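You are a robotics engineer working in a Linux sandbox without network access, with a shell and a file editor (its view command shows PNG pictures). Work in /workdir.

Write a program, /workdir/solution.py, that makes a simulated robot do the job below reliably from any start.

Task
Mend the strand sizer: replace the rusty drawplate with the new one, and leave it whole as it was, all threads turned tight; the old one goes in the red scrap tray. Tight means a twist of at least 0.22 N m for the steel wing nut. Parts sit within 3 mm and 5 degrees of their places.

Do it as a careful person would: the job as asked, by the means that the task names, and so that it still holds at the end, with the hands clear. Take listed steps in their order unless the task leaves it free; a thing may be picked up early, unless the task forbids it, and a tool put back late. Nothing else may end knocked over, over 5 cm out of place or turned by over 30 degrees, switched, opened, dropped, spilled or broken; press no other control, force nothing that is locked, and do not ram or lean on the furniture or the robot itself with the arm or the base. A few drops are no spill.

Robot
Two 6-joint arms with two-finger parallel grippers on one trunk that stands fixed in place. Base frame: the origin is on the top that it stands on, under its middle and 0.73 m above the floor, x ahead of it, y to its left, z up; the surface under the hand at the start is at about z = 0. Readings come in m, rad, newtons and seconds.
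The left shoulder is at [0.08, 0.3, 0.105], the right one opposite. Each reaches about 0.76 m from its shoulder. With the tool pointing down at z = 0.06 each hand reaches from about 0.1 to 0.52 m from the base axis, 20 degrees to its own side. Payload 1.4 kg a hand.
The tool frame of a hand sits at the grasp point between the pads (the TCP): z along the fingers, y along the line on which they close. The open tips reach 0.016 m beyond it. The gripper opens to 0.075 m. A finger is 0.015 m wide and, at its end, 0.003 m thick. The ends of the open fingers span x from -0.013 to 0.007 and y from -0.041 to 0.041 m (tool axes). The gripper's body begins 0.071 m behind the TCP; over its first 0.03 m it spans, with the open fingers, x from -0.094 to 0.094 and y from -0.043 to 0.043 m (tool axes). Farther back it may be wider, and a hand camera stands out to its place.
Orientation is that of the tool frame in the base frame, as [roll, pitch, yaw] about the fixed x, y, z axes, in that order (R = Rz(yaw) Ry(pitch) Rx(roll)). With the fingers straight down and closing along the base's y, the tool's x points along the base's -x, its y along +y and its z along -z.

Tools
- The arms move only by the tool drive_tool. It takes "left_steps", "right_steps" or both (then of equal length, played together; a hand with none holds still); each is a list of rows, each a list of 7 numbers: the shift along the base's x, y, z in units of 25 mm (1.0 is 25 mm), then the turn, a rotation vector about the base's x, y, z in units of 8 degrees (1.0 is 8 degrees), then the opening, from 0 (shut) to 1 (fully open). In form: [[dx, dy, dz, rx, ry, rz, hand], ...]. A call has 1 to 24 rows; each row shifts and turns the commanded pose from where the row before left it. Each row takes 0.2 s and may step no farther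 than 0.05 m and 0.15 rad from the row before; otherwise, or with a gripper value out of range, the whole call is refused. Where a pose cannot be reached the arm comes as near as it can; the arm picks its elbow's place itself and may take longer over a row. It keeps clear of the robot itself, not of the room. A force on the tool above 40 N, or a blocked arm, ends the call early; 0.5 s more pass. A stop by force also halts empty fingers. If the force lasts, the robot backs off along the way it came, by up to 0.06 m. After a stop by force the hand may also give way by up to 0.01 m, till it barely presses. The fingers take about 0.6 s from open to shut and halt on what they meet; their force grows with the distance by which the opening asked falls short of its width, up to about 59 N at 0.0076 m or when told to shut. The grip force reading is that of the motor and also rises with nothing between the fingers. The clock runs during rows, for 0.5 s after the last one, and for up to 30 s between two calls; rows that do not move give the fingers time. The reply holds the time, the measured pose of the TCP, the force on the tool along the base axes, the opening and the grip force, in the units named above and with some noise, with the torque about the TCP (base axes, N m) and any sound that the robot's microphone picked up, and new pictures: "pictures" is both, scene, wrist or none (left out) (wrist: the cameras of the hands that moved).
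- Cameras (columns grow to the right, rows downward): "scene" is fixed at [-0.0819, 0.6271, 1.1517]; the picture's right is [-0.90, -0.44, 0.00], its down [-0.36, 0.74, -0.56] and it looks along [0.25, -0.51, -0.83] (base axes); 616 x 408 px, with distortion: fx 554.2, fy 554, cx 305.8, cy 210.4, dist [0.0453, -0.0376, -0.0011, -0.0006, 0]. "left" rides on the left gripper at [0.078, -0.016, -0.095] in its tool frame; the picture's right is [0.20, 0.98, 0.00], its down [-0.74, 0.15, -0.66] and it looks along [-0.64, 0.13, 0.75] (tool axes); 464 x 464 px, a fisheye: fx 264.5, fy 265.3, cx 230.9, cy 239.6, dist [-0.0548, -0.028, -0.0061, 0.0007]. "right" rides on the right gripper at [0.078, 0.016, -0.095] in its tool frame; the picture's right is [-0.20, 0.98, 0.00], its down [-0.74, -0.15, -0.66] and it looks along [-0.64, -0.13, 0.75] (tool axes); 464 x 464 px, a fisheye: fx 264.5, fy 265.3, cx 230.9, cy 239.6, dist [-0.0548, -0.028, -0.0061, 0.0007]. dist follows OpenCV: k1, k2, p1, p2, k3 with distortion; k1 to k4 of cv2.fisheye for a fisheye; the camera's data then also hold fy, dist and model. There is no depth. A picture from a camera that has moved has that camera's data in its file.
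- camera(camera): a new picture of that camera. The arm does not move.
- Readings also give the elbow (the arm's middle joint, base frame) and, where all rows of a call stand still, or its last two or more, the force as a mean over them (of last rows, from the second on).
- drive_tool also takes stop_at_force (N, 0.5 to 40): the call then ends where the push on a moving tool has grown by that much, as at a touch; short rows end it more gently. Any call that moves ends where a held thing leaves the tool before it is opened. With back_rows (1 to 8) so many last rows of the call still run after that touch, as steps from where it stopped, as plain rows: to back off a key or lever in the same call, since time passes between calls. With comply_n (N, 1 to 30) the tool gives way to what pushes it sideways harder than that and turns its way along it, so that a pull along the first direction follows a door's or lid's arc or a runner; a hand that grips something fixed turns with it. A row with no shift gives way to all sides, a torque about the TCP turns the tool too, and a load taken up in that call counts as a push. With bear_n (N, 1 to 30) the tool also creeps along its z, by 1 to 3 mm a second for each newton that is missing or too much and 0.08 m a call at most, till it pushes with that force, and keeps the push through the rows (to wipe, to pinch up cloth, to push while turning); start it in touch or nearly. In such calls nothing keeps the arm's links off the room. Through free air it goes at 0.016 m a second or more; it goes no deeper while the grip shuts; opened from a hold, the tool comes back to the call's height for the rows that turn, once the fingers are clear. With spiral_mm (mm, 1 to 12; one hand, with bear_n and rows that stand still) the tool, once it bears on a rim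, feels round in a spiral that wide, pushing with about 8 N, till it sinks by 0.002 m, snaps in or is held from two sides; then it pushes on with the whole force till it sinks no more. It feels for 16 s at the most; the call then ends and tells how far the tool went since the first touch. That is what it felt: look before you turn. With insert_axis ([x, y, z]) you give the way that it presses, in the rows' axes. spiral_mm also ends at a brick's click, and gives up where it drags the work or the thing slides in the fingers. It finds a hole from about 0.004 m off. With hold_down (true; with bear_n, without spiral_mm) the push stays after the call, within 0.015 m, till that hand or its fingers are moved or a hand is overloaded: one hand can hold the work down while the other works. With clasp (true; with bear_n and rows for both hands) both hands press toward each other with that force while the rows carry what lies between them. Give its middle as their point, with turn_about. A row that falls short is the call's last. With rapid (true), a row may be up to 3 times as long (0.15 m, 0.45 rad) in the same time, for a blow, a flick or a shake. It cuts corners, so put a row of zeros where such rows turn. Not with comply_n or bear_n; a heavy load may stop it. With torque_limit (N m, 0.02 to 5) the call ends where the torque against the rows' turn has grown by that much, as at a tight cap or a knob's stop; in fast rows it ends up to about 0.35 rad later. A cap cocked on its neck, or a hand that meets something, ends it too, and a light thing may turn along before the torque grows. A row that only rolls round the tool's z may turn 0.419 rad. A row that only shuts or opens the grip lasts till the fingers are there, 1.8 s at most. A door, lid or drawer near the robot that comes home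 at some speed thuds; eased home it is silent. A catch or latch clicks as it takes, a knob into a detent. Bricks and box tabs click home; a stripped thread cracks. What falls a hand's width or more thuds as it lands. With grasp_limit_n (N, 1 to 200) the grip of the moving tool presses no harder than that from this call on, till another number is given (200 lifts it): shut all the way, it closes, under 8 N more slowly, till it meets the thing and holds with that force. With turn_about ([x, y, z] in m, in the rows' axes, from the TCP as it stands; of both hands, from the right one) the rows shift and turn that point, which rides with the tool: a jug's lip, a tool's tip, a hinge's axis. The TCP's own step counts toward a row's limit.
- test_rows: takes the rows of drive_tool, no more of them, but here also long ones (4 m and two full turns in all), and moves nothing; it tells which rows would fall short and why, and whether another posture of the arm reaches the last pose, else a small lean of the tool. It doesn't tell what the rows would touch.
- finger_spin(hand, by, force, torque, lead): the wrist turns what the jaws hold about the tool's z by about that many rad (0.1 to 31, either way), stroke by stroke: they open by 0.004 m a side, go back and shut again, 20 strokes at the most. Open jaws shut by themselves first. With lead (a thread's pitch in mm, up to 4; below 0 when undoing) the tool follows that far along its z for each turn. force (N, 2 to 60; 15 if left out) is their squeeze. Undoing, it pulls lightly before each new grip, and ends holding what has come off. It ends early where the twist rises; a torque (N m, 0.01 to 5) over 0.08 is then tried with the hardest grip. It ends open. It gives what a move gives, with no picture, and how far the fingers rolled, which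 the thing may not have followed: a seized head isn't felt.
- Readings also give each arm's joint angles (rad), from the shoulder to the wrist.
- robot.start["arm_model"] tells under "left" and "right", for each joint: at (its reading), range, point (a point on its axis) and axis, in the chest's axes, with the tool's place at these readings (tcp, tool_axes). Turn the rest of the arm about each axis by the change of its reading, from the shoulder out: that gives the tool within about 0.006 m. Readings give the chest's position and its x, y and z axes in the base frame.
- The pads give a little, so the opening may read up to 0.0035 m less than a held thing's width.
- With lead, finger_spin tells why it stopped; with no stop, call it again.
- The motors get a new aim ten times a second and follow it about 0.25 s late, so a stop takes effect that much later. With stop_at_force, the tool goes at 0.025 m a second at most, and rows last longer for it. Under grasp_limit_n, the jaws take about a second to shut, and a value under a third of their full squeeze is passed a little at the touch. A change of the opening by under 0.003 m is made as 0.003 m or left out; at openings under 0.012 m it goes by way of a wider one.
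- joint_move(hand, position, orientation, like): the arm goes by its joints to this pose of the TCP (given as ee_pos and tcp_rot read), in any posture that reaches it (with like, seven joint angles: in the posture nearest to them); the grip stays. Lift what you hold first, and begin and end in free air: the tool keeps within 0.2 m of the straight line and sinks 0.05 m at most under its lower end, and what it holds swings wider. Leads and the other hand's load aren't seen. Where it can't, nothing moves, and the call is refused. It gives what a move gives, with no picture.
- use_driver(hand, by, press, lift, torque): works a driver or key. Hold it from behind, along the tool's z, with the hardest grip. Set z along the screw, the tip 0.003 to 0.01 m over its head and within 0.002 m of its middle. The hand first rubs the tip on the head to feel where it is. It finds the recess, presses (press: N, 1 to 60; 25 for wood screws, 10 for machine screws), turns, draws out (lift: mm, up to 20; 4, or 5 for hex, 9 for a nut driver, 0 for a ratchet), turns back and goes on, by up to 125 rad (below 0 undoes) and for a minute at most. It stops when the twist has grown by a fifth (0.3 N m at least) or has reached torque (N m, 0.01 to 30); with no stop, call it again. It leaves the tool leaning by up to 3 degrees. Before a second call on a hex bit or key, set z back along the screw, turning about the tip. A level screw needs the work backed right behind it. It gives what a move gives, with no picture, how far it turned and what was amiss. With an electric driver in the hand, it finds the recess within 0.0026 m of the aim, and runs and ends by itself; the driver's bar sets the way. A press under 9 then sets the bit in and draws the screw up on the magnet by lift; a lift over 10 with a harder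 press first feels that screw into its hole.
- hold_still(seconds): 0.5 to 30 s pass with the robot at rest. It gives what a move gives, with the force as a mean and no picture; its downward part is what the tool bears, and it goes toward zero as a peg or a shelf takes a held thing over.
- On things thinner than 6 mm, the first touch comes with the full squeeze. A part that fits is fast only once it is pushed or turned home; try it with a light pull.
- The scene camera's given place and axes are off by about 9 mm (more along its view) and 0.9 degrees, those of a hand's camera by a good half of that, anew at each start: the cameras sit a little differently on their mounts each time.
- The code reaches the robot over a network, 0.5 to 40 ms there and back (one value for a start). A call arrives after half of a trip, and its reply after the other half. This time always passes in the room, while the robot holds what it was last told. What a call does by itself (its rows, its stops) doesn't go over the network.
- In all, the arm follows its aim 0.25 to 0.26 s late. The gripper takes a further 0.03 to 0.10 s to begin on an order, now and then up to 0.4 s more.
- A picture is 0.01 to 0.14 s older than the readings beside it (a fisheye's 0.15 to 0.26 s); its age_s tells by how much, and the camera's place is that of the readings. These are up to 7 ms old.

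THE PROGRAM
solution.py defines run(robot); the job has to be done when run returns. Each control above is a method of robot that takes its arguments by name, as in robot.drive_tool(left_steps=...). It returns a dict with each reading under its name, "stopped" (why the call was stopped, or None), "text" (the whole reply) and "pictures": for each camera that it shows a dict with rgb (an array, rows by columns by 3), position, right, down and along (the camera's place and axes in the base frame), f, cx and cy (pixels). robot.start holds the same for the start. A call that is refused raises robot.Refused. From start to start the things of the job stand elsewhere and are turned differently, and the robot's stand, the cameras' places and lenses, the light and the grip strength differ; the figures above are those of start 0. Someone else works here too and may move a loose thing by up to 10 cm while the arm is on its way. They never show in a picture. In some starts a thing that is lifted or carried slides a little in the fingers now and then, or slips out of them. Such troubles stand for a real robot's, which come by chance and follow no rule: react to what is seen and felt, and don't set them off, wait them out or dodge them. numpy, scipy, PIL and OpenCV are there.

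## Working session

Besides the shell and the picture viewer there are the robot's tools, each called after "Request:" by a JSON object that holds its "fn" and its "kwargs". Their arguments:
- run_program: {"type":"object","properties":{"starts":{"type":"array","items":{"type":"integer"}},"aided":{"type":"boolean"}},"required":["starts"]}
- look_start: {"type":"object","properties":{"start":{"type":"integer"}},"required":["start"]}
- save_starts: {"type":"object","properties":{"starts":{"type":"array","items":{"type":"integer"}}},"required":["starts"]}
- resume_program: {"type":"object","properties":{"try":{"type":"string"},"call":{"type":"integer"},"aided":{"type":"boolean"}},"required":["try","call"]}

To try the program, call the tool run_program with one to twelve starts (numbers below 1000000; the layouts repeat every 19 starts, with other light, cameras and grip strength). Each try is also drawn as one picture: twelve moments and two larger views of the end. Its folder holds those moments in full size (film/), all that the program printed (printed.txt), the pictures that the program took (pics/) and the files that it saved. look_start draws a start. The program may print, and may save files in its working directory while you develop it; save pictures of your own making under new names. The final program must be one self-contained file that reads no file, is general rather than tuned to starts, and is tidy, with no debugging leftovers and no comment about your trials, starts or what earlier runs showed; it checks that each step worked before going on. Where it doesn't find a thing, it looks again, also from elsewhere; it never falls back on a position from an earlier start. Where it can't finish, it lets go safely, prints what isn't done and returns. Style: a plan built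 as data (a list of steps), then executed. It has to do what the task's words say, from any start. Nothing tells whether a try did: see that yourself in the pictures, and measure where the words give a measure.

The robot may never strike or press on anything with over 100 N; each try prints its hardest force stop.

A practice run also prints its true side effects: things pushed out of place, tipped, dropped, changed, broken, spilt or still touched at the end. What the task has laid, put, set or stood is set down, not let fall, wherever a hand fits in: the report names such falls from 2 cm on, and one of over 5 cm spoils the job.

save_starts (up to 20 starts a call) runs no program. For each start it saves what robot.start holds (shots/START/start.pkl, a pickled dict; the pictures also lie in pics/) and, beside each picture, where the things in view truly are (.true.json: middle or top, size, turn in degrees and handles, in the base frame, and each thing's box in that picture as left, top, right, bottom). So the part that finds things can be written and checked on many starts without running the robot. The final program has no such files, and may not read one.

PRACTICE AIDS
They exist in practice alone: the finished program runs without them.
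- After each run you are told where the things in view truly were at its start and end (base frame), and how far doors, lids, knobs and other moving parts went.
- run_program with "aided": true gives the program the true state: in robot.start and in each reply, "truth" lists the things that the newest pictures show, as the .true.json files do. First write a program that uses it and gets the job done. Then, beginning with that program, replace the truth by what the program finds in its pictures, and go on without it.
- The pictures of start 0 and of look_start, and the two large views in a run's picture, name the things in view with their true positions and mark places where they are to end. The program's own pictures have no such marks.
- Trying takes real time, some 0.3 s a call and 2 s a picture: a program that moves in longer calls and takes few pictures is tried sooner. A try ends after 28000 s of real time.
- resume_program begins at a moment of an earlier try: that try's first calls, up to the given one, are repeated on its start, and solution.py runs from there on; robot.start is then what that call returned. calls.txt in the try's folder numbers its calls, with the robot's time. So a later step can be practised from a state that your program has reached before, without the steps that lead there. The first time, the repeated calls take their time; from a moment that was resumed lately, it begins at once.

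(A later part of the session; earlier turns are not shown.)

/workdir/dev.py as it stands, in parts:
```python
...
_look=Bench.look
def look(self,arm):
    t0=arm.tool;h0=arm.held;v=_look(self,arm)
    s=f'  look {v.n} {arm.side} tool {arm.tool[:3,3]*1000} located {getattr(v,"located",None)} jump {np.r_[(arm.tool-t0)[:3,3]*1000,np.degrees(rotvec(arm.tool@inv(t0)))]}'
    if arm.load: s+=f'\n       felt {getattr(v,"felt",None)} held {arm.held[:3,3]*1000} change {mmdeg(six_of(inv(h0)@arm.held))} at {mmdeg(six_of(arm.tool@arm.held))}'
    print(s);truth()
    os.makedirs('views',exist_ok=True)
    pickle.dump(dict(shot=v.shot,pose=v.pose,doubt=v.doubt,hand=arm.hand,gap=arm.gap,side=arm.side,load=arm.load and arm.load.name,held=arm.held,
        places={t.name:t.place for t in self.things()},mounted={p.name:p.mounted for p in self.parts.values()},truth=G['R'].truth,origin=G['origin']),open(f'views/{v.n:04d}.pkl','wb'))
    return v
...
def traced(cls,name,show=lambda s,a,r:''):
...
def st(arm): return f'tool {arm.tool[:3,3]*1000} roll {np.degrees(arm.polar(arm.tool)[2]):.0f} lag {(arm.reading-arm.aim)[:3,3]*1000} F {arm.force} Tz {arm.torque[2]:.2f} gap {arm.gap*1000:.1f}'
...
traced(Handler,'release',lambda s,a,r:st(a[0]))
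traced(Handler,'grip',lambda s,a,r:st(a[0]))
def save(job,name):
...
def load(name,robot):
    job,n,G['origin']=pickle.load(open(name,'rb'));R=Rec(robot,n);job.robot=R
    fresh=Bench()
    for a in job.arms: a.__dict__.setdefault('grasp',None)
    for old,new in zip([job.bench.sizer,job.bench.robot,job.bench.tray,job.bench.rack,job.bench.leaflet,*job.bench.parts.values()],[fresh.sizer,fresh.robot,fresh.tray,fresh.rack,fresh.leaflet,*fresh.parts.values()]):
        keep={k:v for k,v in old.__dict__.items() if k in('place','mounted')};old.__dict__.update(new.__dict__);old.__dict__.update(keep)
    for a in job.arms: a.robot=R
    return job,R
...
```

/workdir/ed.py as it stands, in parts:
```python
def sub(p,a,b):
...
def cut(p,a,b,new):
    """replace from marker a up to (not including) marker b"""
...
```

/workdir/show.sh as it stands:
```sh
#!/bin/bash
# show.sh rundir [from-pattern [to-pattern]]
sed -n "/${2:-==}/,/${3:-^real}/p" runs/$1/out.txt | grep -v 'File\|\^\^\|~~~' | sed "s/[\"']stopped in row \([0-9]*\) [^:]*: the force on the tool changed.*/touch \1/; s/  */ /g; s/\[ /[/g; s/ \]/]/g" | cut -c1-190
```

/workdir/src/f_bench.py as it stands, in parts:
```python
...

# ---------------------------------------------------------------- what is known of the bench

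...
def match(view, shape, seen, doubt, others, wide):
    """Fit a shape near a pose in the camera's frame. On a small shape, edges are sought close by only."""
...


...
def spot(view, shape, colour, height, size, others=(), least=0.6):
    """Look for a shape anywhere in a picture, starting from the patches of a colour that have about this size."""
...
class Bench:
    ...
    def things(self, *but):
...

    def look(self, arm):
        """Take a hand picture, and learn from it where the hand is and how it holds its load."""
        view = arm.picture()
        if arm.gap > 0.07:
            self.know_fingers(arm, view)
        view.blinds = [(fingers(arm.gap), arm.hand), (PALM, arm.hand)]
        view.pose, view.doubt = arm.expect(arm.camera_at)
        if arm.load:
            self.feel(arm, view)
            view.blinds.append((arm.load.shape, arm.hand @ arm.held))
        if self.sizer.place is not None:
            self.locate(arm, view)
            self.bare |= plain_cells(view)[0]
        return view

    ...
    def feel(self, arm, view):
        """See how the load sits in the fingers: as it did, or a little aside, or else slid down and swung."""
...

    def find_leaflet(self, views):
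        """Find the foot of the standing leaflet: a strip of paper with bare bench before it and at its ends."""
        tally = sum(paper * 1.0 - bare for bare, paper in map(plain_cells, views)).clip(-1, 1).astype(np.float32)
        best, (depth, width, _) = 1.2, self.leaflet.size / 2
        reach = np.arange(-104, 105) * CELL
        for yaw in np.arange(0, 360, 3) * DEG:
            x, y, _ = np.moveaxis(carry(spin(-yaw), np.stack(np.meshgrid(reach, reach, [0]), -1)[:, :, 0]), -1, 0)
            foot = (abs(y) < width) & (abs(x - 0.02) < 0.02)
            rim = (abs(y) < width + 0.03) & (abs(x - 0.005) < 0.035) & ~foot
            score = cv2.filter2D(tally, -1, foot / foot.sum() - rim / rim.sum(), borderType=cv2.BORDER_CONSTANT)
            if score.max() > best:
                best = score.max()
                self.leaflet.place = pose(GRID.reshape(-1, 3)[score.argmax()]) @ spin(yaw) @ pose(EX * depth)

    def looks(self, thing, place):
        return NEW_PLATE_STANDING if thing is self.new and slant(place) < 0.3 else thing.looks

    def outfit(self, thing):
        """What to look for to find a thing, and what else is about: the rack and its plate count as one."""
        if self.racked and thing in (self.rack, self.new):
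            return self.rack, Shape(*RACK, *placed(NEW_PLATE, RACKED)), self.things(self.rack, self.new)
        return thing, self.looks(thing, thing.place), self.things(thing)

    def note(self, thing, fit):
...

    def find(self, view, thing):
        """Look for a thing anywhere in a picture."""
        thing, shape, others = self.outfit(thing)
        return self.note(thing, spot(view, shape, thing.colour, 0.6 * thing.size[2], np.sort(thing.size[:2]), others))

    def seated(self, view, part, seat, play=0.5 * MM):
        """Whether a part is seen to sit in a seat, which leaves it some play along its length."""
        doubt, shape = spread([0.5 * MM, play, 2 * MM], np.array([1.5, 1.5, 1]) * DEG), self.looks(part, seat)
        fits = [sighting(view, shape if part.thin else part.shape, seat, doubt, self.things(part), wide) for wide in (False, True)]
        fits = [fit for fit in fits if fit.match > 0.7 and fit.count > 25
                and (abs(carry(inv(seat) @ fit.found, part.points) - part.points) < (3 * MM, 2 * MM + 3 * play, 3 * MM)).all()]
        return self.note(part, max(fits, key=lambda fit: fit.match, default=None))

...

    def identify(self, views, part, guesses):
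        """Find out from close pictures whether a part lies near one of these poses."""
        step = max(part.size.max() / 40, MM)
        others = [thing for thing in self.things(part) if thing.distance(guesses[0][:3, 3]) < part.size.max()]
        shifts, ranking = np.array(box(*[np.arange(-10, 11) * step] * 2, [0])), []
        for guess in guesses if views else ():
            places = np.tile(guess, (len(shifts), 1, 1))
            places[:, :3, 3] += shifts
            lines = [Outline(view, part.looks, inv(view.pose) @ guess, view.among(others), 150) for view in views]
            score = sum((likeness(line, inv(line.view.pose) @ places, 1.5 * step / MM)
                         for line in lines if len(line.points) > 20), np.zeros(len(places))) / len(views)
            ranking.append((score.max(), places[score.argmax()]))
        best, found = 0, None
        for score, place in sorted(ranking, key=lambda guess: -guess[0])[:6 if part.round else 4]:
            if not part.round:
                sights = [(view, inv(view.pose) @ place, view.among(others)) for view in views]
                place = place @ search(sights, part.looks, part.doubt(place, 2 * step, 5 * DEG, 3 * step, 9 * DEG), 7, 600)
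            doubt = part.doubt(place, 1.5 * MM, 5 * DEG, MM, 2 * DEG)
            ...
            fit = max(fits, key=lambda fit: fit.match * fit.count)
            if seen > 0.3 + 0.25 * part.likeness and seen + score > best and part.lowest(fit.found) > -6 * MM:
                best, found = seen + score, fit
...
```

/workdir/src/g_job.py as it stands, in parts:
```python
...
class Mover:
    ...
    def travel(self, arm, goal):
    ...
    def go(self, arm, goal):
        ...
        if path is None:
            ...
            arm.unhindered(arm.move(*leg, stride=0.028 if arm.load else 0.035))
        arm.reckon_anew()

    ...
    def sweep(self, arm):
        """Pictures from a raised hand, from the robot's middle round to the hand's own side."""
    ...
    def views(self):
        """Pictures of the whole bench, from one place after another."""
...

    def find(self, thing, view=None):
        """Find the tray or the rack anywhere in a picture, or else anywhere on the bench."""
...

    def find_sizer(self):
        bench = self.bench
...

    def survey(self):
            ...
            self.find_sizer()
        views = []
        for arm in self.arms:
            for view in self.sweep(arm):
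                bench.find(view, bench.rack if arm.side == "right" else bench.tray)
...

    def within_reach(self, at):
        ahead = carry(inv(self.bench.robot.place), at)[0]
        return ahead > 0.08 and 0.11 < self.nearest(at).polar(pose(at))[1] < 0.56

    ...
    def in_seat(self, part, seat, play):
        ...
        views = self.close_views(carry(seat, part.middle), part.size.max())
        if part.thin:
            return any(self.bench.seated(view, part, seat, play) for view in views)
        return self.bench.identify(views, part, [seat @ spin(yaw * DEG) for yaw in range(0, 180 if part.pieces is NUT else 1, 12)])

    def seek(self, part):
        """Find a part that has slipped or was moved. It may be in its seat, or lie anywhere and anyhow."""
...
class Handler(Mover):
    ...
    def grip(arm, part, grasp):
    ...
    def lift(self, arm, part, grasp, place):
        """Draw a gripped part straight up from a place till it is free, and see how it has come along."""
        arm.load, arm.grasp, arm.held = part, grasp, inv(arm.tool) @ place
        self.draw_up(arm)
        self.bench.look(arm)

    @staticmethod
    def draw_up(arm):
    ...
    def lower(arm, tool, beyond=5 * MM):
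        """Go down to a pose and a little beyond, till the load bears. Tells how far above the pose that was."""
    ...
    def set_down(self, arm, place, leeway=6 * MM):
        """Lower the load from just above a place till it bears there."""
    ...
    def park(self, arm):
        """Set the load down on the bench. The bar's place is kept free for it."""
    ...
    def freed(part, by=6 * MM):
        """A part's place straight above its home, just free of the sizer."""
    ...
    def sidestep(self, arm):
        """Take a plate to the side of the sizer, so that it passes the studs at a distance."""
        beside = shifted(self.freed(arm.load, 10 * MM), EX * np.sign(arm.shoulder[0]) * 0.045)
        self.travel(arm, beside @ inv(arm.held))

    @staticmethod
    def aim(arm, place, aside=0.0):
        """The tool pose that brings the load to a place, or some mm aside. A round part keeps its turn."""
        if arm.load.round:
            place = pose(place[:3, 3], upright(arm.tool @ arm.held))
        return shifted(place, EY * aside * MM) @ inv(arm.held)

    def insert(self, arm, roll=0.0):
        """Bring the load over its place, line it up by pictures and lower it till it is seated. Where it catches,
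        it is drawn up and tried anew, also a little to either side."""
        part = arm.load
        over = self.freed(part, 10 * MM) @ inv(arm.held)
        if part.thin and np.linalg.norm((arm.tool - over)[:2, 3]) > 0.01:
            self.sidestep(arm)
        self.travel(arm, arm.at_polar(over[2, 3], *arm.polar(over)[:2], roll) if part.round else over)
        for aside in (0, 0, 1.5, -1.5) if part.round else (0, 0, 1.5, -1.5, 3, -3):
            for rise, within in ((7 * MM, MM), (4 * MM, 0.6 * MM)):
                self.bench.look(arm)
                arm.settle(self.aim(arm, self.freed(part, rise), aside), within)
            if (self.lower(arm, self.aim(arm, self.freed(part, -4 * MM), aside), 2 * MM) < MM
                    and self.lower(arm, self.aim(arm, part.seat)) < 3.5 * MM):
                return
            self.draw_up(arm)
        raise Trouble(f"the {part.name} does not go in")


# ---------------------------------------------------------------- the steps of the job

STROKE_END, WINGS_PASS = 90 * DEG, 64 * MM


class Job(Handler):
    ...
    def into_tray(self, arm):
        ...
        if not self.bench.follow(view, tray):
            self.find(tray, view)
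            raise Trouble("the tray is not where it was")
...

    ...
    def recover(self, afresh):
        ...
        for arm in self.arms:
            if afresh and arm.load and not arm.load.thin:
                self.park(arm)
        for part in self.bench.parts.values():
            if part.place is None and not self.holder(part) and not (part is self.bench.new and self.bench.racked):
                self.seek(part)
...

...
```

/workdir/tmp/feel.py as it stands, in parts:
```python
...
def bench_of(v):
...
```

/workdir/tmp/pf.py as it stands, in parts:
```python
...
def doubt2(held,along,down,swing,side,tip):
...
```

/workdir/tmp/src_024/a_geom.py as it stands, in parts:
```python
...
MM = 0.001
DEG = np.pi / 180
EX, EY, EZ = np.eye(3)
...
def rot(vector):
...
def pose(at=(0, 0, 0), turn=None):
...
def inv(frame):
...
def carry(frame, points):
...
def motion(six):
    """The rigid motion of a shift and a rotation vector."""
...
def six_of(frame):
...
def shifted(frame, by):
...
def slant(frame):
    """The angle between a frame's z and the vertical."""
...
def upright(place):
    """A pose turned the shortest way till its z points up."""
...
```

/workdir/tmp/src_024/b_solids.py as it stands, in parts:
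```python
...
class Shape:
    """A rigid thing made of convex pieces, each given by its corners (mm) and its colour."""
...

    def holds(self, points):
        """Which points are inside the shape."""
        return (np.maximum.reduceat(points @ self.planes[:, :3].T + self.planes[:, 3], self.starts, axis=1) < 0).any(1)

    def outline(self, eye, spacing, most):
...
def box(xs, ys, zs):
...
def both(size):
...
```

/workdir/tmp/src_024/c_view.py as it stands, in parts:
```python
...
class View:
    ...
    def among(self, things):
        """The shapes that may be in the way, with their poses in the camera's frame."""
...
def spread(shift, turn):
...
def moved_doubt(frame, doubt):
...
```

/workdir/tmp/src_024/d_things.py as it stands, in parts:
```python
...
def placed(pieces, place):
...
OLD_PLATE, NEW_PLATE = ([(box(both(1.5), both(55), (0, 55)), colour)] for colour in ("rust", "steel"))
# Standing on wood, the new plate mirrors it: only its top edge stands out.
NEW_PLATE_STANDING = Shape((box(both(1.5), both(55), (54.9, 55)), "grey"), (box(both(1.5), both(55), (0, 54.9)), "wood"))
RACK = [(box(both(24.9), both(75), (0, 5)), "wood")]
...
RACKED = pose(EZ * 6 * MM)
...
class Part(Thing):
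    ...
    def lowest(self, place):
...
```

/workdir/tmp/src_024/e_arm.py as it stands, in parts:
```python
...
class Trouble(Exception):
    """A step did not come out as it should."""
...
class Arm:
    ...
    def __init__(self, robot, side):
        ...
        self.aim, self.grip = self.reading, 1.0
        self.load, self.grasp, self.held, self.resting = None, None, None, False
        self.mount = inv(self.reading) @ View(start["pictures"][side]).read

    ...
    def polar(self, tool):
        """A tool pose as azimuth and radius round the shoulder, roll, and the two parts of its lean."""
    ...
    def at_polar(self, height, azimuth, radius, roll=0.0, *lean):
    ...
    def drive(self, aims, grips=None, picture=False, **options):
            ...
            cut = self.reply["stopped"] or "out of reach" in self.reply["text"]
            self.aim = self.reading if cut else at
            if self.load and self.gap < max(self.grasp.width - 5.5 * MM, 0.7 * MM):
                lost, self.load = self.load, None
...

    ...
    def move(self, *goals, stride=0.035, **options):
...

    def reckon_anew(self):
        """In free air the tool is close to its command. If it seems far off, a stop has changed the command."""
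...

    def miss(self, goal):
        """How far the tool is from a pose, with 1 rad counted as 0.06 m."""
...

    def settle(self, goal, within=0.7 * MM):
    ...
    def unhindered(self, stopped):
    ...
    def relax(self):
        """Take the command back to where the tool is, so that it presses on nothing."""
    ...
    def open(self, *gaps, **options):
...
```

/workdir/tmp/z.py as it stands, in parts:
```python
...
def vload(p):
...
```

```bash
cd /workdir && export OMP_NUM_THREADS=1 OPENBLAS_NUM_THREADS=1 && cat > tmp/pf2.py <<'E'
import sys; sys.path.insert(0,'/workdir/tmp')
from pf import *
for run,ns in [('024_start99',[288,305,307,314,327]),('024_start91',[292,350,352,366,382]),('024_start98',[270,290,296])]:
  for name,shape in {'s':NEW_PLATE_STANDING,'f':Shape(*NEW_PLATE)}.items():
    held=None;print(run,name)
    for n in ns:
        v=vload(f'runs/{run}/views/{n:04d}.pkl');b=bench_of(v);d=v.d;others=v.among(b.things())
        if held is None:
            held=d['held']@inv([c for k,c,_ in looks(run,'new plate') if k==n][0])
            f=match(v,NEW_PLATE_STANDING,d['hand']@held,doubt2(held,1,.3,.5,.6,.8),others,True);held=inv(d['hand'])@f.place;continue
        out=''
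        for sw in (-36,-24,-12,0,12,24,36):
            h=pose(EZ*.006)@pose(turn=rot(EY*sw*DEG))@pose(-EZ*.006)@held
            f=match(v,shape,d['hand']@h,doubt2(h,2,4,6,.05,.08),others,True)
            P=d['pose']@f.place
            out+=f'| {f.match:.2f} {f.count:3} {np.degrees(np.arccos(P[2,2])):2.0f} '
        t=[t for t in d['truth'] or [] if 'drawplate' in t['name'] and 'rust' not in t['name']]
        print(n,t[0]['tilt'] if t else None,out,flush=True)
E
timeout 550 python3 tmp/pf2.py
```

```text
024_start99 s
305 23 | 0.19  49 40 | 0.18  47 36 | 0.16  51  5 | 0.49 149 22 | 0.51 154 22 | 0.47 148 23 | 0.52 149 25 
307 25 | 0.15  38 38 | 0.14  37 36 | 0.14  50  8 | 0.38 120 24 | 0.39 123 25 | 0.58 138 27 | 0.59 139 27 
314 37 | 0.11  36 42 | 0.12  34 31 | 0.14  39 15 | 0.12  45  3 | 0.04  85 33 | 0.31 126 38 | 0.28 125 38 
327 38 | 0.09  28 40 | 0.11  30 30 | 0.13  35 17 | 0.08  33  2 | 0.10  42  7 | 0.19 106 38 | 0.18 115 39 
024_start99 f
305 23 | 0.20  24 35 | 0.26  27 30 | 0.34  40  2 | 0.34  41  4 | 0.90 135 23 | 0.89 133 23 | 0.88 118 24 
307 25 | 0.13  17 33 | 0.25  23 26 | 0.30  35  3 | 0.29  34  4 | 0.71 104 25 | 0.71 103 25 | 0.71 103 25 
314 37 | 0.15  18 24 | 0.20  24 22 | 0.20  23 19 | 0.22  31  2 | 0.81 130 38 | 0.81 133 38 | 0.81 132 38 
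327 38 | 0.15  17 20 | 0.21  23 19 | 0.20  23 17 | 0.20  25 12 | 0.64 129 37 | 0.70 123 38 | 0.78 123 38 
024_start91 s
350 0 | 0.91 209 26 | 0.94 212 26 | 0.95 213 25 | 0.94 203 24 | 0.92 199 23 | 0.38  77  6 | 0.08  37 30 
352 0 | 0.94 218 27 | 0.94 221 26 | 0.95 212 24 | 0.95 214 24 | 0.95 213 23 | 0.69 154 17 | 0.09  35 30 
366 0 | 0.84 216 29 | 0.86 219 29 | 0.89 220 28 | 0.93 216 27 | 0.13  35 21 | 0.14  33 22 | 0.10  31 45 
382 0 | 0.91 217 50 | 0.94 206 49 | 0.83 182 48 | 0.18  49  5 | 0.29  73 29 | 0.06  42 46 | 0.04  37 46 
024_start91 f
350 0 | 0.73 103 26 | 0.73 102 25 | 0.72 101 25 | 0.66  92 23 | 0.32  42  3 | 0.26  37 16 | 0.22  32 23 
352 0 | 0.82 109 27 | 0.81 109 27 | 0.75 102 25 | 0.74 101 25 | 0.29  46  2 | 0.21  39 13 | 0.22  41 31 
366 0 | 0.70 104 30 | 0.67 100 29 | 0.68 100 28 | 0.44  68 22 | 0.22  32  9 | 0.18  32 21 | 0.15  35 49 
382 0 | 0.78  98 49 | 0.23  33 16 | 0.26  37 14 | 0.29  41  8 | 0.24  30  5 | 0.23  31 36 | 0.27  39 47 
024_start98 s
290 12 | 0.97 230 16 | 0.95 221 14 | 0.94 210 13 | 0.94 212 13 | 0.94 206 12 | 0.94 199 10 | 0.03  40 32 
296 11 | 0.87 183 15 | 0.86 180 13 | 0.88 178 13 | 0.97 189 11 | 0.12  36 15 | 0.13  43 18 | 0.07  31 24 
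024_start98 f
290 12 | 0.89 117 16 | 0.89 112 14 | 0.88 107 13 | 0.88 107 13 | 0.28  43  3 | 0.32  50  6 | 0.19  39 30 
296 11 | 0.55  58 17 | 0.62  64 14 | 0.71  57 10 | 0.59  56  8 | 0.63  63  6 | 0.29  44 18 | 0.13  29 28 
```

```bash
cd /workdir && ./show.sh 024_start90 'LET GO' 'GAVE' | grep -v '^ settle\|oddities' | cut -c1-170 | head -90; python3 - <<'E'
import pickle
L=pickle.load(open('runs/024_start90/log.pkl','rb'))
k=0
for i,(n,a,r) in enumerate(L):
    if 'out of reach' in r.get('text',''):
        print(i,[l for l in r['text'].split('\n') if 'reach' in l],r['right_ee_pos'],r['right_tcp_rot'],r['right_joint angles'])
E
```

```text
LET GO right wing nut row 5
 ! 77 ['heard: thud, thud']
Trouble: the right wing nut has slipped out of the fingers
 go #81 t=204.7 tool [-43.08 -63.25 130.4] roll -56 lag [-2.1 0.5 0.9] F [0.39 0.21 0.] Tz 0.02 gap 20.0
 look 83 right tool [-43.45 -63.11 128.98] located True jump [0.66 0.09 -0.33 -0.01 -0.14 -0.25]
 truth [(' wing nut', -178, 12, 9, -125.0, 90)]
 go #85 t=209.1 tool [-52.79 -47.45 150.17] roll -0 lag [0.2 -0. 0.5] F [-1.36 -1.44 -0.7] Tz -0.03 gap 74.6
 look 86 right tool [-53.38 -48.25 149.32] located True jump [-0.59 -0.8 -0.85 -0.11 0.11 -1.5]
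 go #88 t=212.4 tool [-71.79 -50.35 128.86] roll 56 lag [-0.3 0.3 -0.9] F [0.46 1.51 -0.2] Tz 0.01 gap 74.6
 look 89 right tool [-72.85 -48.51 129.72] located True jump [-1.06 1.84 0.86 -0.04 -0.14 0.41]
 go #91 t=216.9 tool [-12.08 -115.99 185.95] roll 45 lag [-1.2 -0.5 1.] F [-0.99 -0.33 -0.3] Tz -0.00 gap 74.6
 look 92 right tool [-13.45 -114.38 186.48] located True jump [-1.37 1.61 0.52 0.13 0.14 0.94]
 go #93 t=219.8 tool [-10.59 -114.1 185.1] roll -26 lag [-0.4 0.6 0.] F [0.1 0.1 0.7] Tz 0.04 gap 74.6
 look 94 right tool [-10.33 -114.98 185.09] located True jump [0.26 -0.88 -0.01 -0.08 -0. 0.52]
 go #95 t=221.7 tool [-11.3 -115.35 184.06] roll -90 lag [-0. -0.8 -0.8] F [-0.88 -0.82 0.4] Tz -0.02 gap 74.6
 look 96 right tool [-10.69 -114.96 184.96] located True jump [0.61 0.39 0.9 0.11 -0.47 1.48]
 go #98 t=227.9 tool [48.3 -289.85 167.12] roll -0 lag [-0.6 0.2 2.1] F [-0.01 0.3 1.] Tz 0.02 gap 74.6
 go #100 t=233.2 tool [-20.12 195.82 183.84] roll -45 lag [-0.2 -0. -1.2] F [0.21 -0.49 -0.2] Tz -0.01 gap 75.0
 look 101 left tool [-20.76 196.32 183.28] located True jump [-0.63 0.5 -0.56 0.1 0.13 0.31]
 go #102 t=235.2 tool [-20.32 196.42 184.24] roll 25 lag [-0.3 -0. -0.7] F [-0.18 -0.71 -0.] Tz 0.00 gap 75.0
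 look 103 left tool [-21.26 196.34 184.67] located True jump [-0.94 -0.08 0.43 0.2 -0.09 -2.33]
 go #104 t=238.3 tool [-18.06 194.67 184.67] roll 91 lag [-1.2 -0.4 -0.4] F [0.01 -0.4 1.7] Tz -0.04 gap 75.0
 look 105 left tool [-16.27 194.91 185.55] located True jump [1.79 0.24 0.88 -0.09 -0.21 0.41]
 go #107 t=243.3 tool [31.41 374.47 165.58] roll 0 lag [-1.3 -0.8 0.7] F [1.49 0.34 1.3] Tz -0.03 gap 75.0
 go #108 t=245.9 tool [19.6 -94.59 166.26] roll -56 lag [0. -0.7 1.2] F [1.97 1.15 1.3] Tz 0.03 gap 74.6
 look 109 right tool [20.53 -96.27 166.42] located True jump [0.93 -1.67 0.15 -0.09 -0.07 -0.23]
 go #110 t=248.4 tool [12.22 -75.03 166.32] roll -0 lag [0.6 -0.2 1.4] F [-1.15 -1.93 -0.9] Tz 0.01 gap 74.6
 look 111 right tool [12.02 -74.87 165.84] located True jump [-0.2 0.15 -0.48 0.01 0.05 -1.42]
 go #112 t=250.9 tool [-7.26 -71.29 165.33] roll 57 lag [0.1 -0.6 0.2] F [1.15 1.83 0.4] Tz -0.08 gap 74.6
 look 113 right tool [-7.1 -71.79 165.45] located True jump [0.16 -0.5 0.11 0.05 -0.03 -1.25]
 go #114 t=258.0 tool [48.51 -289.37 164.67] roll 1 lag [0.7 0.5 -0.3] F [2.01 -0.35 -0.2] Tz -0.01 gap 74.6
 go #116 t=264.7 tool [-10.45 72.93 164.95] roll -56 lag [-1.6 0.8 0.1] F [-0.93 1.08 -0.7] Tz 0.02 gap 75.0
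 look 117 left tool [-11.23 74.04 160.02] located True jump [-0.79 1.11 -4.93 0.6 0.39 1.41]
 go #119 t=268.1 tool [8.78 75.55 165.37] roll -1 lag [-0.7 0.1 0.1] F [1.3 -0.07 -1.] Tz 0.00 gap 75.0
 look 120 left tool [7.18 74.11 165.04] located True jump [-1.6 -1.44 -0.33 -0.13 -0.01 -0.16]
 go #121 t=270.8 tool [19.83 94.03 164.99] roll 57 lag [0.3 -0.3 -0.3] F [1.26 -2.37 1.1] Tz -0.02 gap 75.0
 look 122 left tool [19.25 93.53 165.4] located True jump [-0.58 -0.5 0.41 -0.12 -0.11 -0.26]
 go #123 t=276.1 tool [32.34 379.68 164.76] roll -0 lag [0.4 1. -0.4] F [1.18 0.73 0.9] Tz 0.04 gap 75.0
 go #124 t=281.4 tool [97.16 -70.66 162.97] roll 56 lag [-1.2 -0.5 -1.9] F [-1.24 -2.13 -2.] Tz -0.03 gap 74.6
 look 125 right tool [97.82 -72.86 161.71] located True jump [0.67 -2.2 -1.26 -0.29 0.12 -0.23]
 go #127 t=287.1 tool [56.8 -123.27 69.86] roll -56 lag [2. 1.9 0.2] F [-0.19 -0.21 0.4] Tz 0.01 gap 74.6
 look 128 right tool [58.32 -121.35 73.48] located True jump [1.52 1.92 3.62 0.3 -0.49 -0.1]
 go #130 t=291.5 tool [53.36 -106.69 139.09] roll 0 lag [0.5 -1.2 0.] F [0.68 0.62 -0.1] Tz 0.01 gap 74.6
 look 131 right tool [53.8 -106.27 138.48] located True jump [0.45 0.42 -0.62 0.13 -0.05 -1.64]
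 go #133 t=294.9 tool [35.5 -95.99 149.37] roll 57 lag [0.6 0.7 -0.1] F [0.79 0.42 1.3] Tz 0.01 gap 74.6
 look 134 right tool [35.7 -97.28 148.97] located True jump [0.2 -1.29 -0.4 -0.15 0.05 -0.82]
 go #136 t=302.8 tool [48.96 -290.03 166.57] roll 1 lag [1.3 -1. 1.5] F [1.99 0.45 0.7] Tz 0.04 gap 74.6
 go #137 t=306.5 tool [95.55 70.35 163.65] roll -57 lag [0.2 -0.3 -1.4] F [-1.75 1.95 -1.4] Tz -0.00 gap 75.0
 look 138 left tool [95.97 74.41 164.42] located True jump [0.42 4.06 0.77 0.05 0.04 1.5]
 go #139 t=309.8 tool [111.85 75.87 165.31] roll -1 lag [-0.9 -0. 0.2] F [1.33 -1.16 1.1] Tz -0.01 gap 75.0
 look 140 left tool [110.55 74.33 165.61] located True jump [-1.3 -1.54 0.3 -0.09 -0.12 -1.03]
 go #141 t=312.5 tool [117.58 95.69 165.29] roll 58 lag [-0.4 -0.1 0.3] F [2.84 -1.42 1.6] Tz -0.03 gap 75.0
 look 142 left tool [118.97 94.46 165.74] located True jump [1.38 -1.23 0.44 -0.19 -0.23 0.3]
 go #143 t=320.7 tool [44.62 65.05 169.06] roll -57 lag [0.2 -1.3 -0.2] F [1.15 -1.67 0.8] Tz 0.05 gap 75.0
 look 144 left tool [44.25 66.32 167.91] located True jump [-0.37 1.27 -1.15 0.22 0.23 1.02]
 go #146 t=324.3 tool [63.98 70.94 120.69] roll -0 lag [-0.2 1. 1.1] F [0.22 -0.69 1.1] Tz -0.03 gap 75.0
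 look 147 left tool [63.15 69.98 122.94] located True jump [-0.83 -0.97 2.25 -0.32 -0.25 0.31]
 go #149 t=328.1 tool [69.73 88.49 71.75] roll 57 lag [-1. -0.7 2.5] F [-1.1 0.17 0.1] Tz -0.01 gap 75.0
 look 150 left tool [69.81 88.39 72.72] located True jump [0.09 -0.11 0.97 0.01 0.09 0.23]
 identify #150 t=328.1 right wing nut near [49.03 92.25 0.] True merit 0.76 [31.93 84.55 13.92] tilt 121
 choose #150 t=328.1 right wing nut right [-0. 17.33 5.6] w 11/32 makeshift 2.40 lean 31 roll 25
 go #152 t=346.7 tool [33.48 379.72 163.96] roll 0 lag [1.5 0.3 -0.6] F [1.3 0.13 1.] Tz 0.02 gap 75.0
 go #154 t=353.4 tool [63.59 93.3 39.23] roll 27 lag [0. 0. 0.] F [-2.95 -5.68 9.9] Tz -0.04 gap 74.0
 look 156 right tool [65.56 91.7 31.32] located True jump [3.23 -2.21 -6.55 -0.58 -0.12 -0.16]
 follow #156 t=354.3 right wing nut False [31.93 84.55 13.92 94.74 86.55 48.97]
Trouble: the right wing nut is not where it was
 ! 158 ['right hand out of reach, approached as far as the arm can: row 3 (row 3: joint 4 at its end (1 ']
 ! 159 ['right hand out of reach, approached as far as the arm can: row 3 (row 3: joint 4 at its end (1 ']
Trouble: the right arm was stopped: out of reach
 ! 161 ['right hand out of reach, approached as far as the arm can: row 2 (row 2: joint 4 at its end (1 ']
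 ! 162 ['right hand out of reach, approached as far as the arm can: row 1 (row 1: joint 4 at its end (1 ']
Trouble: the right arm was stopped: out of reach
 ! 165 ['right hand out of reach, approached as far as the arm can: row 1 (row 1: joint 4 at its end (1 ']
Trouble: the right arm was stopped: out of reach
 ! 169 ['right hand out of reach, approached as far as the arm can: row 12 (row 12: joint 4 at its end (']
Trouble: the right arm was stopped: out of reach
 go #172 t=377.2 tool [37.55 -292.3 165.55] roll 1 lag [0. 0. 0.] F [1.4 0.04 1.2] Tz -0.01 gap 73.0
 go #174 t=381.6 tool [33.37 63.68 171.09] roll -56 lag [-1.1 -1.3 1.6] F [-1.36 2.26 -1.9] Tz -0.03 gap 75.0
 look 175 left tool [36.09 65.48 170.09] located True jump [2.72 1.8 -1. 0.14 -0.07 1.14]
 go #177 t=385.1 tool [52.89 67.26 140.6] roll 0 lag [-1.3 -0.3 0.9] F [-0.93 0.98 -0.8] Tz -0.03 gap 75.0
 look 178 left tool [51.74 64.94 141.79] located True jump [-1.16 -2.32 1.19 -0.42 -0.1 -0.13]
 go #180 t=388.5 tool [59.66 86.44 129.06] roll 57 lag [-2. 0.1 -0.4] F [1.85 -1.85 0.3] Tz 0.00 gap 75.0
 look 181 left tool [59.33 86.76 128.43] located True jump [-0.33 0.32 -0.63 0.18 0.02 -0.09]
 go #183 t=395.1 tool [-18.44 201.27 185.36] roll -45 lag [-0. 0.1 0.2] F [0.12 -0.8 1.4] Tz 0.04 gap 75.0
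 look 184 left tool [-17.98 201.01 185.57] located True jump [0.46 -0.27 0.21 -0.15 -0.15 0.36]
 go #185 t=397.1 tool [-19.02 200.75 184.52] roll 25 lag [-0.6 -0.6 -0.5] F [0.62 -0.78 1.3] Tz 0.02 gap 75.0
 look 186 left tool [-19.79 201.19 184.56] located True jump [-0.76 0.44 0.04 0.09 0.07 -1.04]
 go #187 t=399.0 tool [-17. 200.34 185.13] roll 91 lag [0.9 -0.5 0.1] F [0.4 -0.09 -0.6] Tz -0.04 gap 75.0
 look 188 left tool [-16.57 200.58 185.36] located True jump [0.43 0.24 0.23 0.03 -0.04 0.2]
 go #190 t=404.7 tool [31.7 378.6 165.58] roll 0 lag [-0.4 -0.1 0.6] F [0.4 -0.09 0.1] Tz -0.05 gap 75.0
158 ['right hand out of reach, approached as far as the arm can: row 3 (row 3: joint 4 at its end (1 is at the shoulder); short by 0.014 m and 0.017 rad)'] [0.2924, 0.0789, 0.0469] [2.752, 0.262, -1.609] [0.908, 0.929, 0.0, 0.812, 1.431, 1.107, -0.682]
159 ['right hand out of reach, approached as far as the arm can: row 3 (row 3: joint 4 at its end (1 is at the shoulder); short by 0.022 m and 0.035 rad)'] [0.2889, 0.0739, 0.1191] [2.832, 0.384, -1.581] [0.904, 0.737, 0.0, 0.852, 1.443, 1.094, -0.689]
161 ['right hand out of reach, approached as far as the arm can: row 2 (row 2: joint 4 at its end (1 is at the shoulder); short by 0.008 m and 0.0 rad)'] [0.2859, 0.0728, 0.139] [2.852, 0.423, -1.574] [0.904, 0.688, 0.0, 0.857, 1.447, 1.086, -0.688]
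162 ['right hand out of reach, approached as far as the arm can: row 1 (row 1: joint 4 at its end (1 is at the shoulder); short by 0.011 m and 0.017 rad)'] [0.2831, 0.0704, 0.1569] [2.874, 0.45, -1.571] [0.906, 0.642, 0.0, 0.86, 1.449, 1.086, -0.677]
165 ['right hand out of reach, approached as far as the arm can: row 1 (row 1: joint 4 at its end (1 is at the shoulder); short by 0.009 m and 0.0 rad)'] [0.2842, 0.0709, 0.1602] [2.882, 0.457, -1.571] [0.904, 0.639, 0.0, 0.853, 1.449, 1.086, -0.677]
169 ['right hand out of reach, approached as far as the arm can: row 12 (row 12: joint 4 at its end (1 is at the shoulder); short by 0.019 m and 0.105 rad)'] [0.2776, -0.2081, 0.1597] [2.88, 0.059, -2.416] [0.295, 0.068, 0.0, 1.632, 1.501, 1.309, -0.447]
```

```bash
cd /workdir && cat ed.py; grep -h 'identify #' runs/02[2-4]_*/out.txt | sed 's/  */ /g; s/\[ /[/g' | awk '{$1="";$2="";$3=""; print}' | grep True | sort | cut -c1-130
```

```text
def sub(p,a,b):
    p=p if '/' in p or p.endswith('.py') else {'a':'src/a_geom.py','b':'src/b_solids.py','c':'src/c_view.py','d':'src/d_things.py','e':'src/e_arm.py','f':'src/f_bench.py','g':'src/g_job.py'}[p]
    s=open(p).read();assert s.count(a)==1,(p,s.count(a),a);open(p,'w').write(s.replace(a,b))
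def cut(p,a,b,new):
    """replace from marker a up to (not including) marker b"""
    p=p if '/' in p or p.endswith('.py') else {'a':'src/a_geom.py','b':'src/b_solids.py','c':'src/c_view.py','d':'src/d_things.py','e':'src/e_arm.py','f':'src/f_bench.py','g':'src/g_job.py'}[p]
    s=open(p).read();assert s.count(a)==1,(p,s.count(a),a);i=s.index(a);j=s.index(b,i+1) if b else len(s);open(p,'w').write(s[:i]+new+s[j:])
   clamp bar near [-110.51 1.34 0. ] True merit 1.77 [-113.35 -0.07 0.27] tilt 0
   clamp bar near [-69.04 21.17 0. ] True merit 1.69 [-82.38 18. 17.03] tilt 90
   clamp bar near [-70.44 6.14 0. ] True merit 1.52 [-72.65 5.38 -0.47] tilt 0
   clamp bar near [0. 0. 80.] True merit 1.70 [0.43 -0.19 80.17] tilt 0
   clamp bar near [0. 0. 80.] True merit 1.75 [0.69 0.06 79.45] tilt 0
   clamp bar near [121.34 -384.46 0. ] True merit 1.40 [128.13 -398.72 3.48] tilt 0
   clamp bar near [121.49 -385.04 0. ] True merit 1.44 [128.75 -400.09 2.28] tilt 0
   clamp bar near [121.5 -384.88 0. ] True merit 1.38 [128.95 -400.45 2.15] tilt 0
   clamp bar near [121.6 -384.01 0. ] True merit 1.36 [129.73 -398.22 1.93] tilt 0
   clamp bar near [122.09 -384.13 0. ] True merit 1.32 [129.19 -399.23 2.37] tilt 4
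   clamp bar near [122.25 -384.63 0. ] True merit 1.39 [129.17 -399.2 4.1 ] tilt 0
   clamp bar near [123.02 -384.2 0. ] True merit 1.37 [130.43 -399.15 2.7 ] tilt 0
   clamp bar near [124.41 -383.87 0. ] True merit 1.38 [131.24 -398.38 3.36] tilt 0
   clamp bar near [130.51 -412.63 0. ] True merit 1.51 [120.92 -409.25 -2.93] tilt 0
   left collar near [-54.86 121.43 0. ] True merit 1.42 [-57.41 123.93 -0.21] tilt 0
   left collar near [-71.91 142.95 0. ] True merit 1.34 [-75.29 145.11 -0.27] tilt 0
   left collar near [151.54 104.46 0. ] True merit 1.48 [150.32 108.16 -0.08] tilt 0
   left collar near [78.33 49.2 0. ] True merit 1.17 [67.6 54.86 10.8 ] tilt 90
   left wing nut near [125.09 137.88 0. ] True merit 1.28 [131.05 131.31 14.73] tilt 120
   left wing nut near [86.72 77.26 0. ] True merit 0.95 [81.88 79.14 0.11] tilt 0
   new plate near [-0.32 -250.78 6.64] True merit 1.31 [-3.68 -254.3 -16.84] tilt 4
   new plate near [-0.34 -249.23 7.43] True merit 1.35 [9.68 -254.18 -23.17] tilt 11
   new plate near [0. 0. 24.3] True merit 1.25 [0.79 -0.51 25.18] tilt 0
   new plate near [0. 0. 24.3] True merit 1.31 [17.74 -0.65 27.21] tilt 18
   new plate near [0. 0. 24.3] True merit 1.42 [0.34 -1.1 25.04] tilt 0
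   new plate near [0. 0. 24.3] True merit 1.47 [0.25 -1.15 25.05] tilt 0
   new plate near [0.03 -285.35 0. ] True merit 1.08 [23.69 -245.89 7.01] tilt 20
   new plate near [11.75 -272.45 0. ] True merit 0.87 [18.52 -241.04 2.12] tilt 13
   new plate near [13.18 -267.85 0. ] True merit 1.20 [1.9 -249. 0.14] tilt 6
   new plate near [13.35 -292.87 0. ] True merit 1.20 [4.89 -255.1 15.91] tilt 5
   new plate near [14.4 -258.64 0. ] True merit 0.95 [17.53 -243.57 6.24] tilt 13
   new plate near [219.77 -275.28 0. ] True merit 1.44 [213.88 -303.53 -1.51] tilt 91
   new plate near [22.46 65.28 22. ] True merit 1.07 [-10.01 70.22 20.2 ] tilt 91
   new plate near [22.72 -248.74 0. ] True merit 0.92 [4.51 -249.51 14.76] tilt 4
   new plate near [24.6 -124.46 0. ] True merit 1.24 [-9.11 -74.35 9.08] tilt 90
   new plate near [26.66 -110.53 22. ] True merit 1.34 [-9.51 -70.25 18.8 ] tilt 90
   new plate near [42.75 -107.75 0. ] True merit 1.33 [-8.94 -70.52 19.3 ] tilt 91
   new plate near [7.56 -115.34 0. ] True merit 1.29 [-46.48 -70.33 14.09] tilt 88
   right collar near [-0.8 -75.71 80. ] True merit 1.40 [0.5 -74.36 80.03] tilt 0
   right collar near [-61.59 -206.37 0. ] True merit 1.11 [-71.68 -203.19 10.76] tilt 89
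   right collar near [0. -74. 96.] True merit 0.76 [-0.84 -73.73 95.98] tilt 0
   right collar near [38.39 -99.29 22. ] True merit 1.43 [36.09 -103.2 22.32] tilt 0
   right collar near [40.62 -99.35 22. ] True merit 1.19 [35.87 -103.3 22.09] tilt 0
   right collar near [89.95 -242.72 0. ] True merit 1.42 [86.4 -238.75 0.53] tilt 0
   right wing nut near [-22.02 -123.18 0. ] True merit 0.96 [-16.34 -124.85 9.45] tilt 90
   right wing nut near [-72.45 -160.3 0. ] True merit 0.96 [-76.25 -163.14 0.1 ] tilt 0
   right wing nut near [148.89 378.23 0. ] True merit 1.20 [141.84 381.68 14.96] tilt 121
   right wing nut near [150.22 374.54 0. ] True merit 1.24 [145.29 383.32 9.92] tilt 90
   right wing nut near [29.03 -122.62 0. ] True merit 0.84 [18.56 -125.95 9.44] tilt 90
   right wing nut near [49.03 92.25 0. ] True merit 0.76 [31.93 84.55 13.92] tilt 121
   right wing nut near [79.4 -68.78 0. ] True merit 1.15 [69.43 -67.04 9.22] tilt 90
   rusty plate near [-111.67 -16.9 0. ] True merit 1.71 [-85.65 -25.01 17.8 ] tilt 90
   rusty plate near [0. 0. 24.3] True merit 1.58 [0.53 0.3 25.18] tilt 0
```

```bash
cd /workdir && cat > tmp/e1.py <<'E'
import sys; sys.path.insert(0,'/workdir')
from ed import *
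# --- solids
sub('b','''    def holds(self, points):
        """Which points are inside the shape."""
        return (np.maximum.reduceat(points @ self.planes[:, :3].T + self.planes[:, 3], self.starts, axis=1) < 0).any(1)
''','''    def holds(self, points, depth=0.0):
        """Which points are inside the shape, at least this deep."""
        return (np.maximum.reduceat(points @ self.planes[:, :3].T + self.planes[:, 3], self.starts, axis=1) < -depth).any(1)
''')
sub('d','''NEW_PLATE_STANDING = Shape((box(both(1.5), both(55), (54.9, 55)), "grey"), (box(both(1.5), both(55), (0, 54.9)), "wood"))''',
'''NEW_PLATE_STANDING = Shape((box(both(1.5), both(55), (54.9, 55)), "grey"), (box(both(1.5), both(55), (0, 54.9)), "wood"))''')
# --- arm
sub('e','''        self.load, self.grasp, self.held, self.resting = None, None, None, False
''','''        self.load, self.grasp, self.held, self.resting, self.halted = None, None, None, False, False
''')
sub('e','''            self.aim = self.reading if cut else at
''','''            self.aim, self.halted = (self.reading, True) if cut else (at, self.halted)
''')
cut('e','    def reckon_anew(self):','    def miss(self','''    def arrive(self):
        """In free air the tool ends close to its command. Else a stop has changed the command, or it is held up."""
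        astray = np.linalg.norm(six_of(inv(self.aim) @ self.reading) * np.repeat([1, 0.1], 3))
        halted, self.halted = self.halted, False
        if halted and astray > 5 * MM:
            self.aim = self.reading
        elif astray > 9 * MM:
            self.relax()
            raise Trouble(f"the {self.side} arm is held up")

''')
sub('g','arm.reckon_anew()','arm.arrive()')
# --- bench
sub('f','''    def look(self, arm):
        """Take a hand picture, and learn from it where the hand is and how it holds its load."""''','''    def look(self, arm, just_gripped=False):
        """Take a hand picture, and learn from it where the hand is and how it holds its load."""''')
sub('f','''            self.feel(arm, view)
''','''            self.feel_plate(arm, view, just_gripped) if arm.load.thin else self.feel(arm, view)
''')
sub('f','''    def find_leaflet(self, views):''','''    def feel_plate(self, arm, view, just_gripped):
        """A held plate shows only its edge, and a slide looks much like a shift sideways. So the first picture tells
        how it sits between the pads, and later on it can only have slid or swung in its own plane."""
        shape, others = self.looks(arm.load, arm.tool @ arm.held), view.among(self.things())

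        def fit(shift, turn, wide, swing=0):
            held = pose(turn=rot(EY * swing * DEG)) @ arm.held
            doubt = moved_doubt(inv(held), spread(np.array(shift) * MM, np.array(turn) * DEG))
            return match(view, shape, arm.hand @ held, doubt, others, wide)

        if just_gripped:
            least, fits = 50, [fit((1.5, 0.6, 0.3), (0.8, 0.5, 0.8), True)]
        else:
            still = fit((0.3, 0.05, 0.3), (0.08, 0.3, 0.08), False)
            least, swings = max(1.7 * still.count, 90), (0, -18, 18) if still.match < 0.6 else ()
            fits = [fit((1.5, 0.05, 4), (0.08, 6, 0.08), True, swing) for swing in swings]
        best = max(fits, key=lambda fit: fit.count, default=None)
        view.felt = (0 if just_gripped else still.count, [fit.count for fit in fits])  # dev
        if best and best.count > least:
            arm.held = inv(arm.hand) @ best.place

    def find_leaflet(self, views):''')
sub('f','''        return NEW_PLATE_STANDING if thing is self.new and slant(place) < 0.3 else thing.looks''',
'''        return NEW_PLATE_STANDING if thing is self.new and abs(place[2, 0]) < 0.3 else thing.looks''')
sub('f','''Shape(*RACK, *placed(NEW_PLATE, RACKED))''','''Shape(*RACK, *placed(NEW_PLATE_STANDING.pieces, RACKED))''')
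cut('f','    def find(self, view, thing):','    def seated(','''    def find(self, views, thing):
        """Look for a thing anywhere in some pictures."""
        thing, shape, others = self.outfit(thing)
        fits = (spot(view, shape, thing.colour, 0.6 * thing.size[2], np.sort(thing.size[:2]), others, 0.4) for view in views)
        fits = [fit for fit in fits if fit and fit.match > 0.6 and fit.count > 90]
        return self.note(thing, max(fits, key=lambda fit: fit.firm * fit.match * fit.count, default=None))

''')
sub('f','''    def identify(self, views, part, guesses):''','''    def possible(self, part, place):
        """Whether a part at this pose would not be sunk into the bench or into another thing."""
        points = carry(place, part.points)
        sunk = [thing.shape.holds(carry(inv(thing.place), points), 3 * MM) for thing in self.things(part, self.leaflet)]
        return part.lowest(place) > -6 * MM and np.any(sunk, axis=0).mean() < 0.15

    def identify(self, views, part, guesses):''')
sub('f','seen + score > best and part.lowest(fit.found) > -6 * MM:','seen + score > best and self.possible(part, fit.found):')
# --- job
cut('g','    def find(self, thing, view=None):','    def find_sizer','''    def find(self, thing, views):
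        """Find the tray or the rack in these pictures, or else anywhere on the bench."""
        if not (self.bench.find(views, thing) or any(self.bench.find([view], thing) for view in self.views())):
            raise Trouble(f"the {thing.name} is nowhere to be seen")

''')
cut('g','''        views = []
        for arm in self.arms:
            for view in self.sweep(arm):''','    def within_reach','''        views = [view for arm in self.arms for view in self.sweep(arm)]
        bench.robot.place = motion(np.mean([arm.state[arm.STAND] for arm in self.arms], axis=0)) @ self.arms[0].stand
        bench.find_leaflet(views)
        for thing in (bench.rack, bench.tray):
            self.find(thing, views)

''')
sub('g','return ahead > 0.08 and','return ahead > 0.02 and')
sub('g','self.find(tray, view)','self.find(tray, [view])')
sub('g','''        self.draw_up(arm)
        self.bench.look(arm)
''','''        if part.thin:
            self.bench.look(arm, just_gripped=True)
        self.draw_up(arm)
        self.bench.look(arm)
''')
sub('g','''        self.travel(arm, beside @ inv(arm.held))
''','''        self.travel(arm, beside @ inv(arm.held))
        self.bench.look(arm)

    def square_up(self, arm):
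        """Stand a plate on the sizer's base, where it cannot fall between the slack fingers, and grip it anew."""
        part, grasp = arm.load, arm.grasp
        stand = shifted(part.home, EX * np.sign(arm.shoulder[0]) * 0.031)
        self.sidestep(arm)
        arm.unhindered(arm.move(shifted(stand, EZ * 0.02) @ inv(arm.held), stride=0.015))
        self.bench.look(arm)
        self.set_down(arm, stand, 15 * MM)
        arm.relax()
        stand = upright(pose([*(arm.tool @ arm.held)[:2, 3], stand[2, 3]], arm.tool @ arm.held))
        arm.open(grasp.width + 4 * MM)
        arm.settle(stand @ grasp.tool)
        self.grip(arm, part, grasp)
        self.lift(arm, part, grasp, stand)
''')
cut('g','    def insert(self, arm, roll=0.0):','# ------','''    def insert(self, arm, roll=0.0):
        """Bring the load over its place, line it up by pictures and lower it till it is seated. Where it catches,
        it is drawn up and tried anew, also a little to either side."""
        part = arm.load
        for aside in (0, 0, 1.2, -1.2):
            if part.thin and np.linalg.norm(six_of(arm.grasp.tool @ arm.held) * np.repeat([1, 0.07], 3)) > 13 * MM:
                self.square_up(arm)
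            if np.linalg.norm((arm.tool @ arm.held - part.home)[:2, 3]) > 0.01 or roll and not aside:
                if part.thin:
                    self.sidestep(arm)
                over = self.freed(part, 10 * MM) @ inv(arm.held)
                self.travel(arm, arm.at_polar(over[2, 3], *arm.polar(over)[:2], roll) if part.round else over)
            for rise, within in ((7 * MM, MM), (4 * MM, 0.6 * MM)):
                self.bench.look(arm)
                arm.settle(self.aim(arm, self.freed(part, rise), aside), within)
            if (self.lower(arm, self.aim(arm, self.freed(part, -(7 if part.thin else 4) * MM), aside), 2 * MM) < 1.5 * MM
                    and self.lower(arm, self.aim(arm, part.seat)) < (9 if part.thin else 3.5) * MM):
                return
            self.draw_up(arm)
            self.bench.look(arm)
        raise Trouble(f"the {part.name} does not go in")


''')
sub('g','''            if afresh and arm.load and not arm.load.thin:
                self.park(arm)''','''            if afresh and arm.load and not arm.load.thin:
                self.park(arm)
            elif afresh and arm.load is self.bench.new and not arm.grasp.makeshift:
                self.square_up(arm)''')
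sub('dev.py','def look(self,arm):\n    t0=arm.tool;h0=arm.held;v=_look(self,arm)','def look(self,arm,**k):\n    t0=arm.tool;h0=arm.held;v=_look(self,arm,**k)')
sub('dev.py',"traced(Handler,'grip'","traced(Handler,'square_up',lambda s,a,r:st(a[0]))\ntraced(Handler,'grip'")
sub('dev.py',"a.__dict__.setdefault('grasp',None)","a.__dict__.setdefault('halted',False)")
E
python3 tmp/e1.py && grep -n 'lag' runs/02[134]_*/out.txt | grep '  go #' | sed 's/.*lag \[//; s/\].*F \[/ /; s/\].*//' | awk '{n=sqrt($1*$1+$2*$2+$3*$3); b=int(n); h[b]++} END{for(k in h) print k,h[k]}' | sort -n
```

```text
0 569
1 902
2 395
3 124
4 20
6 1
11 1
```

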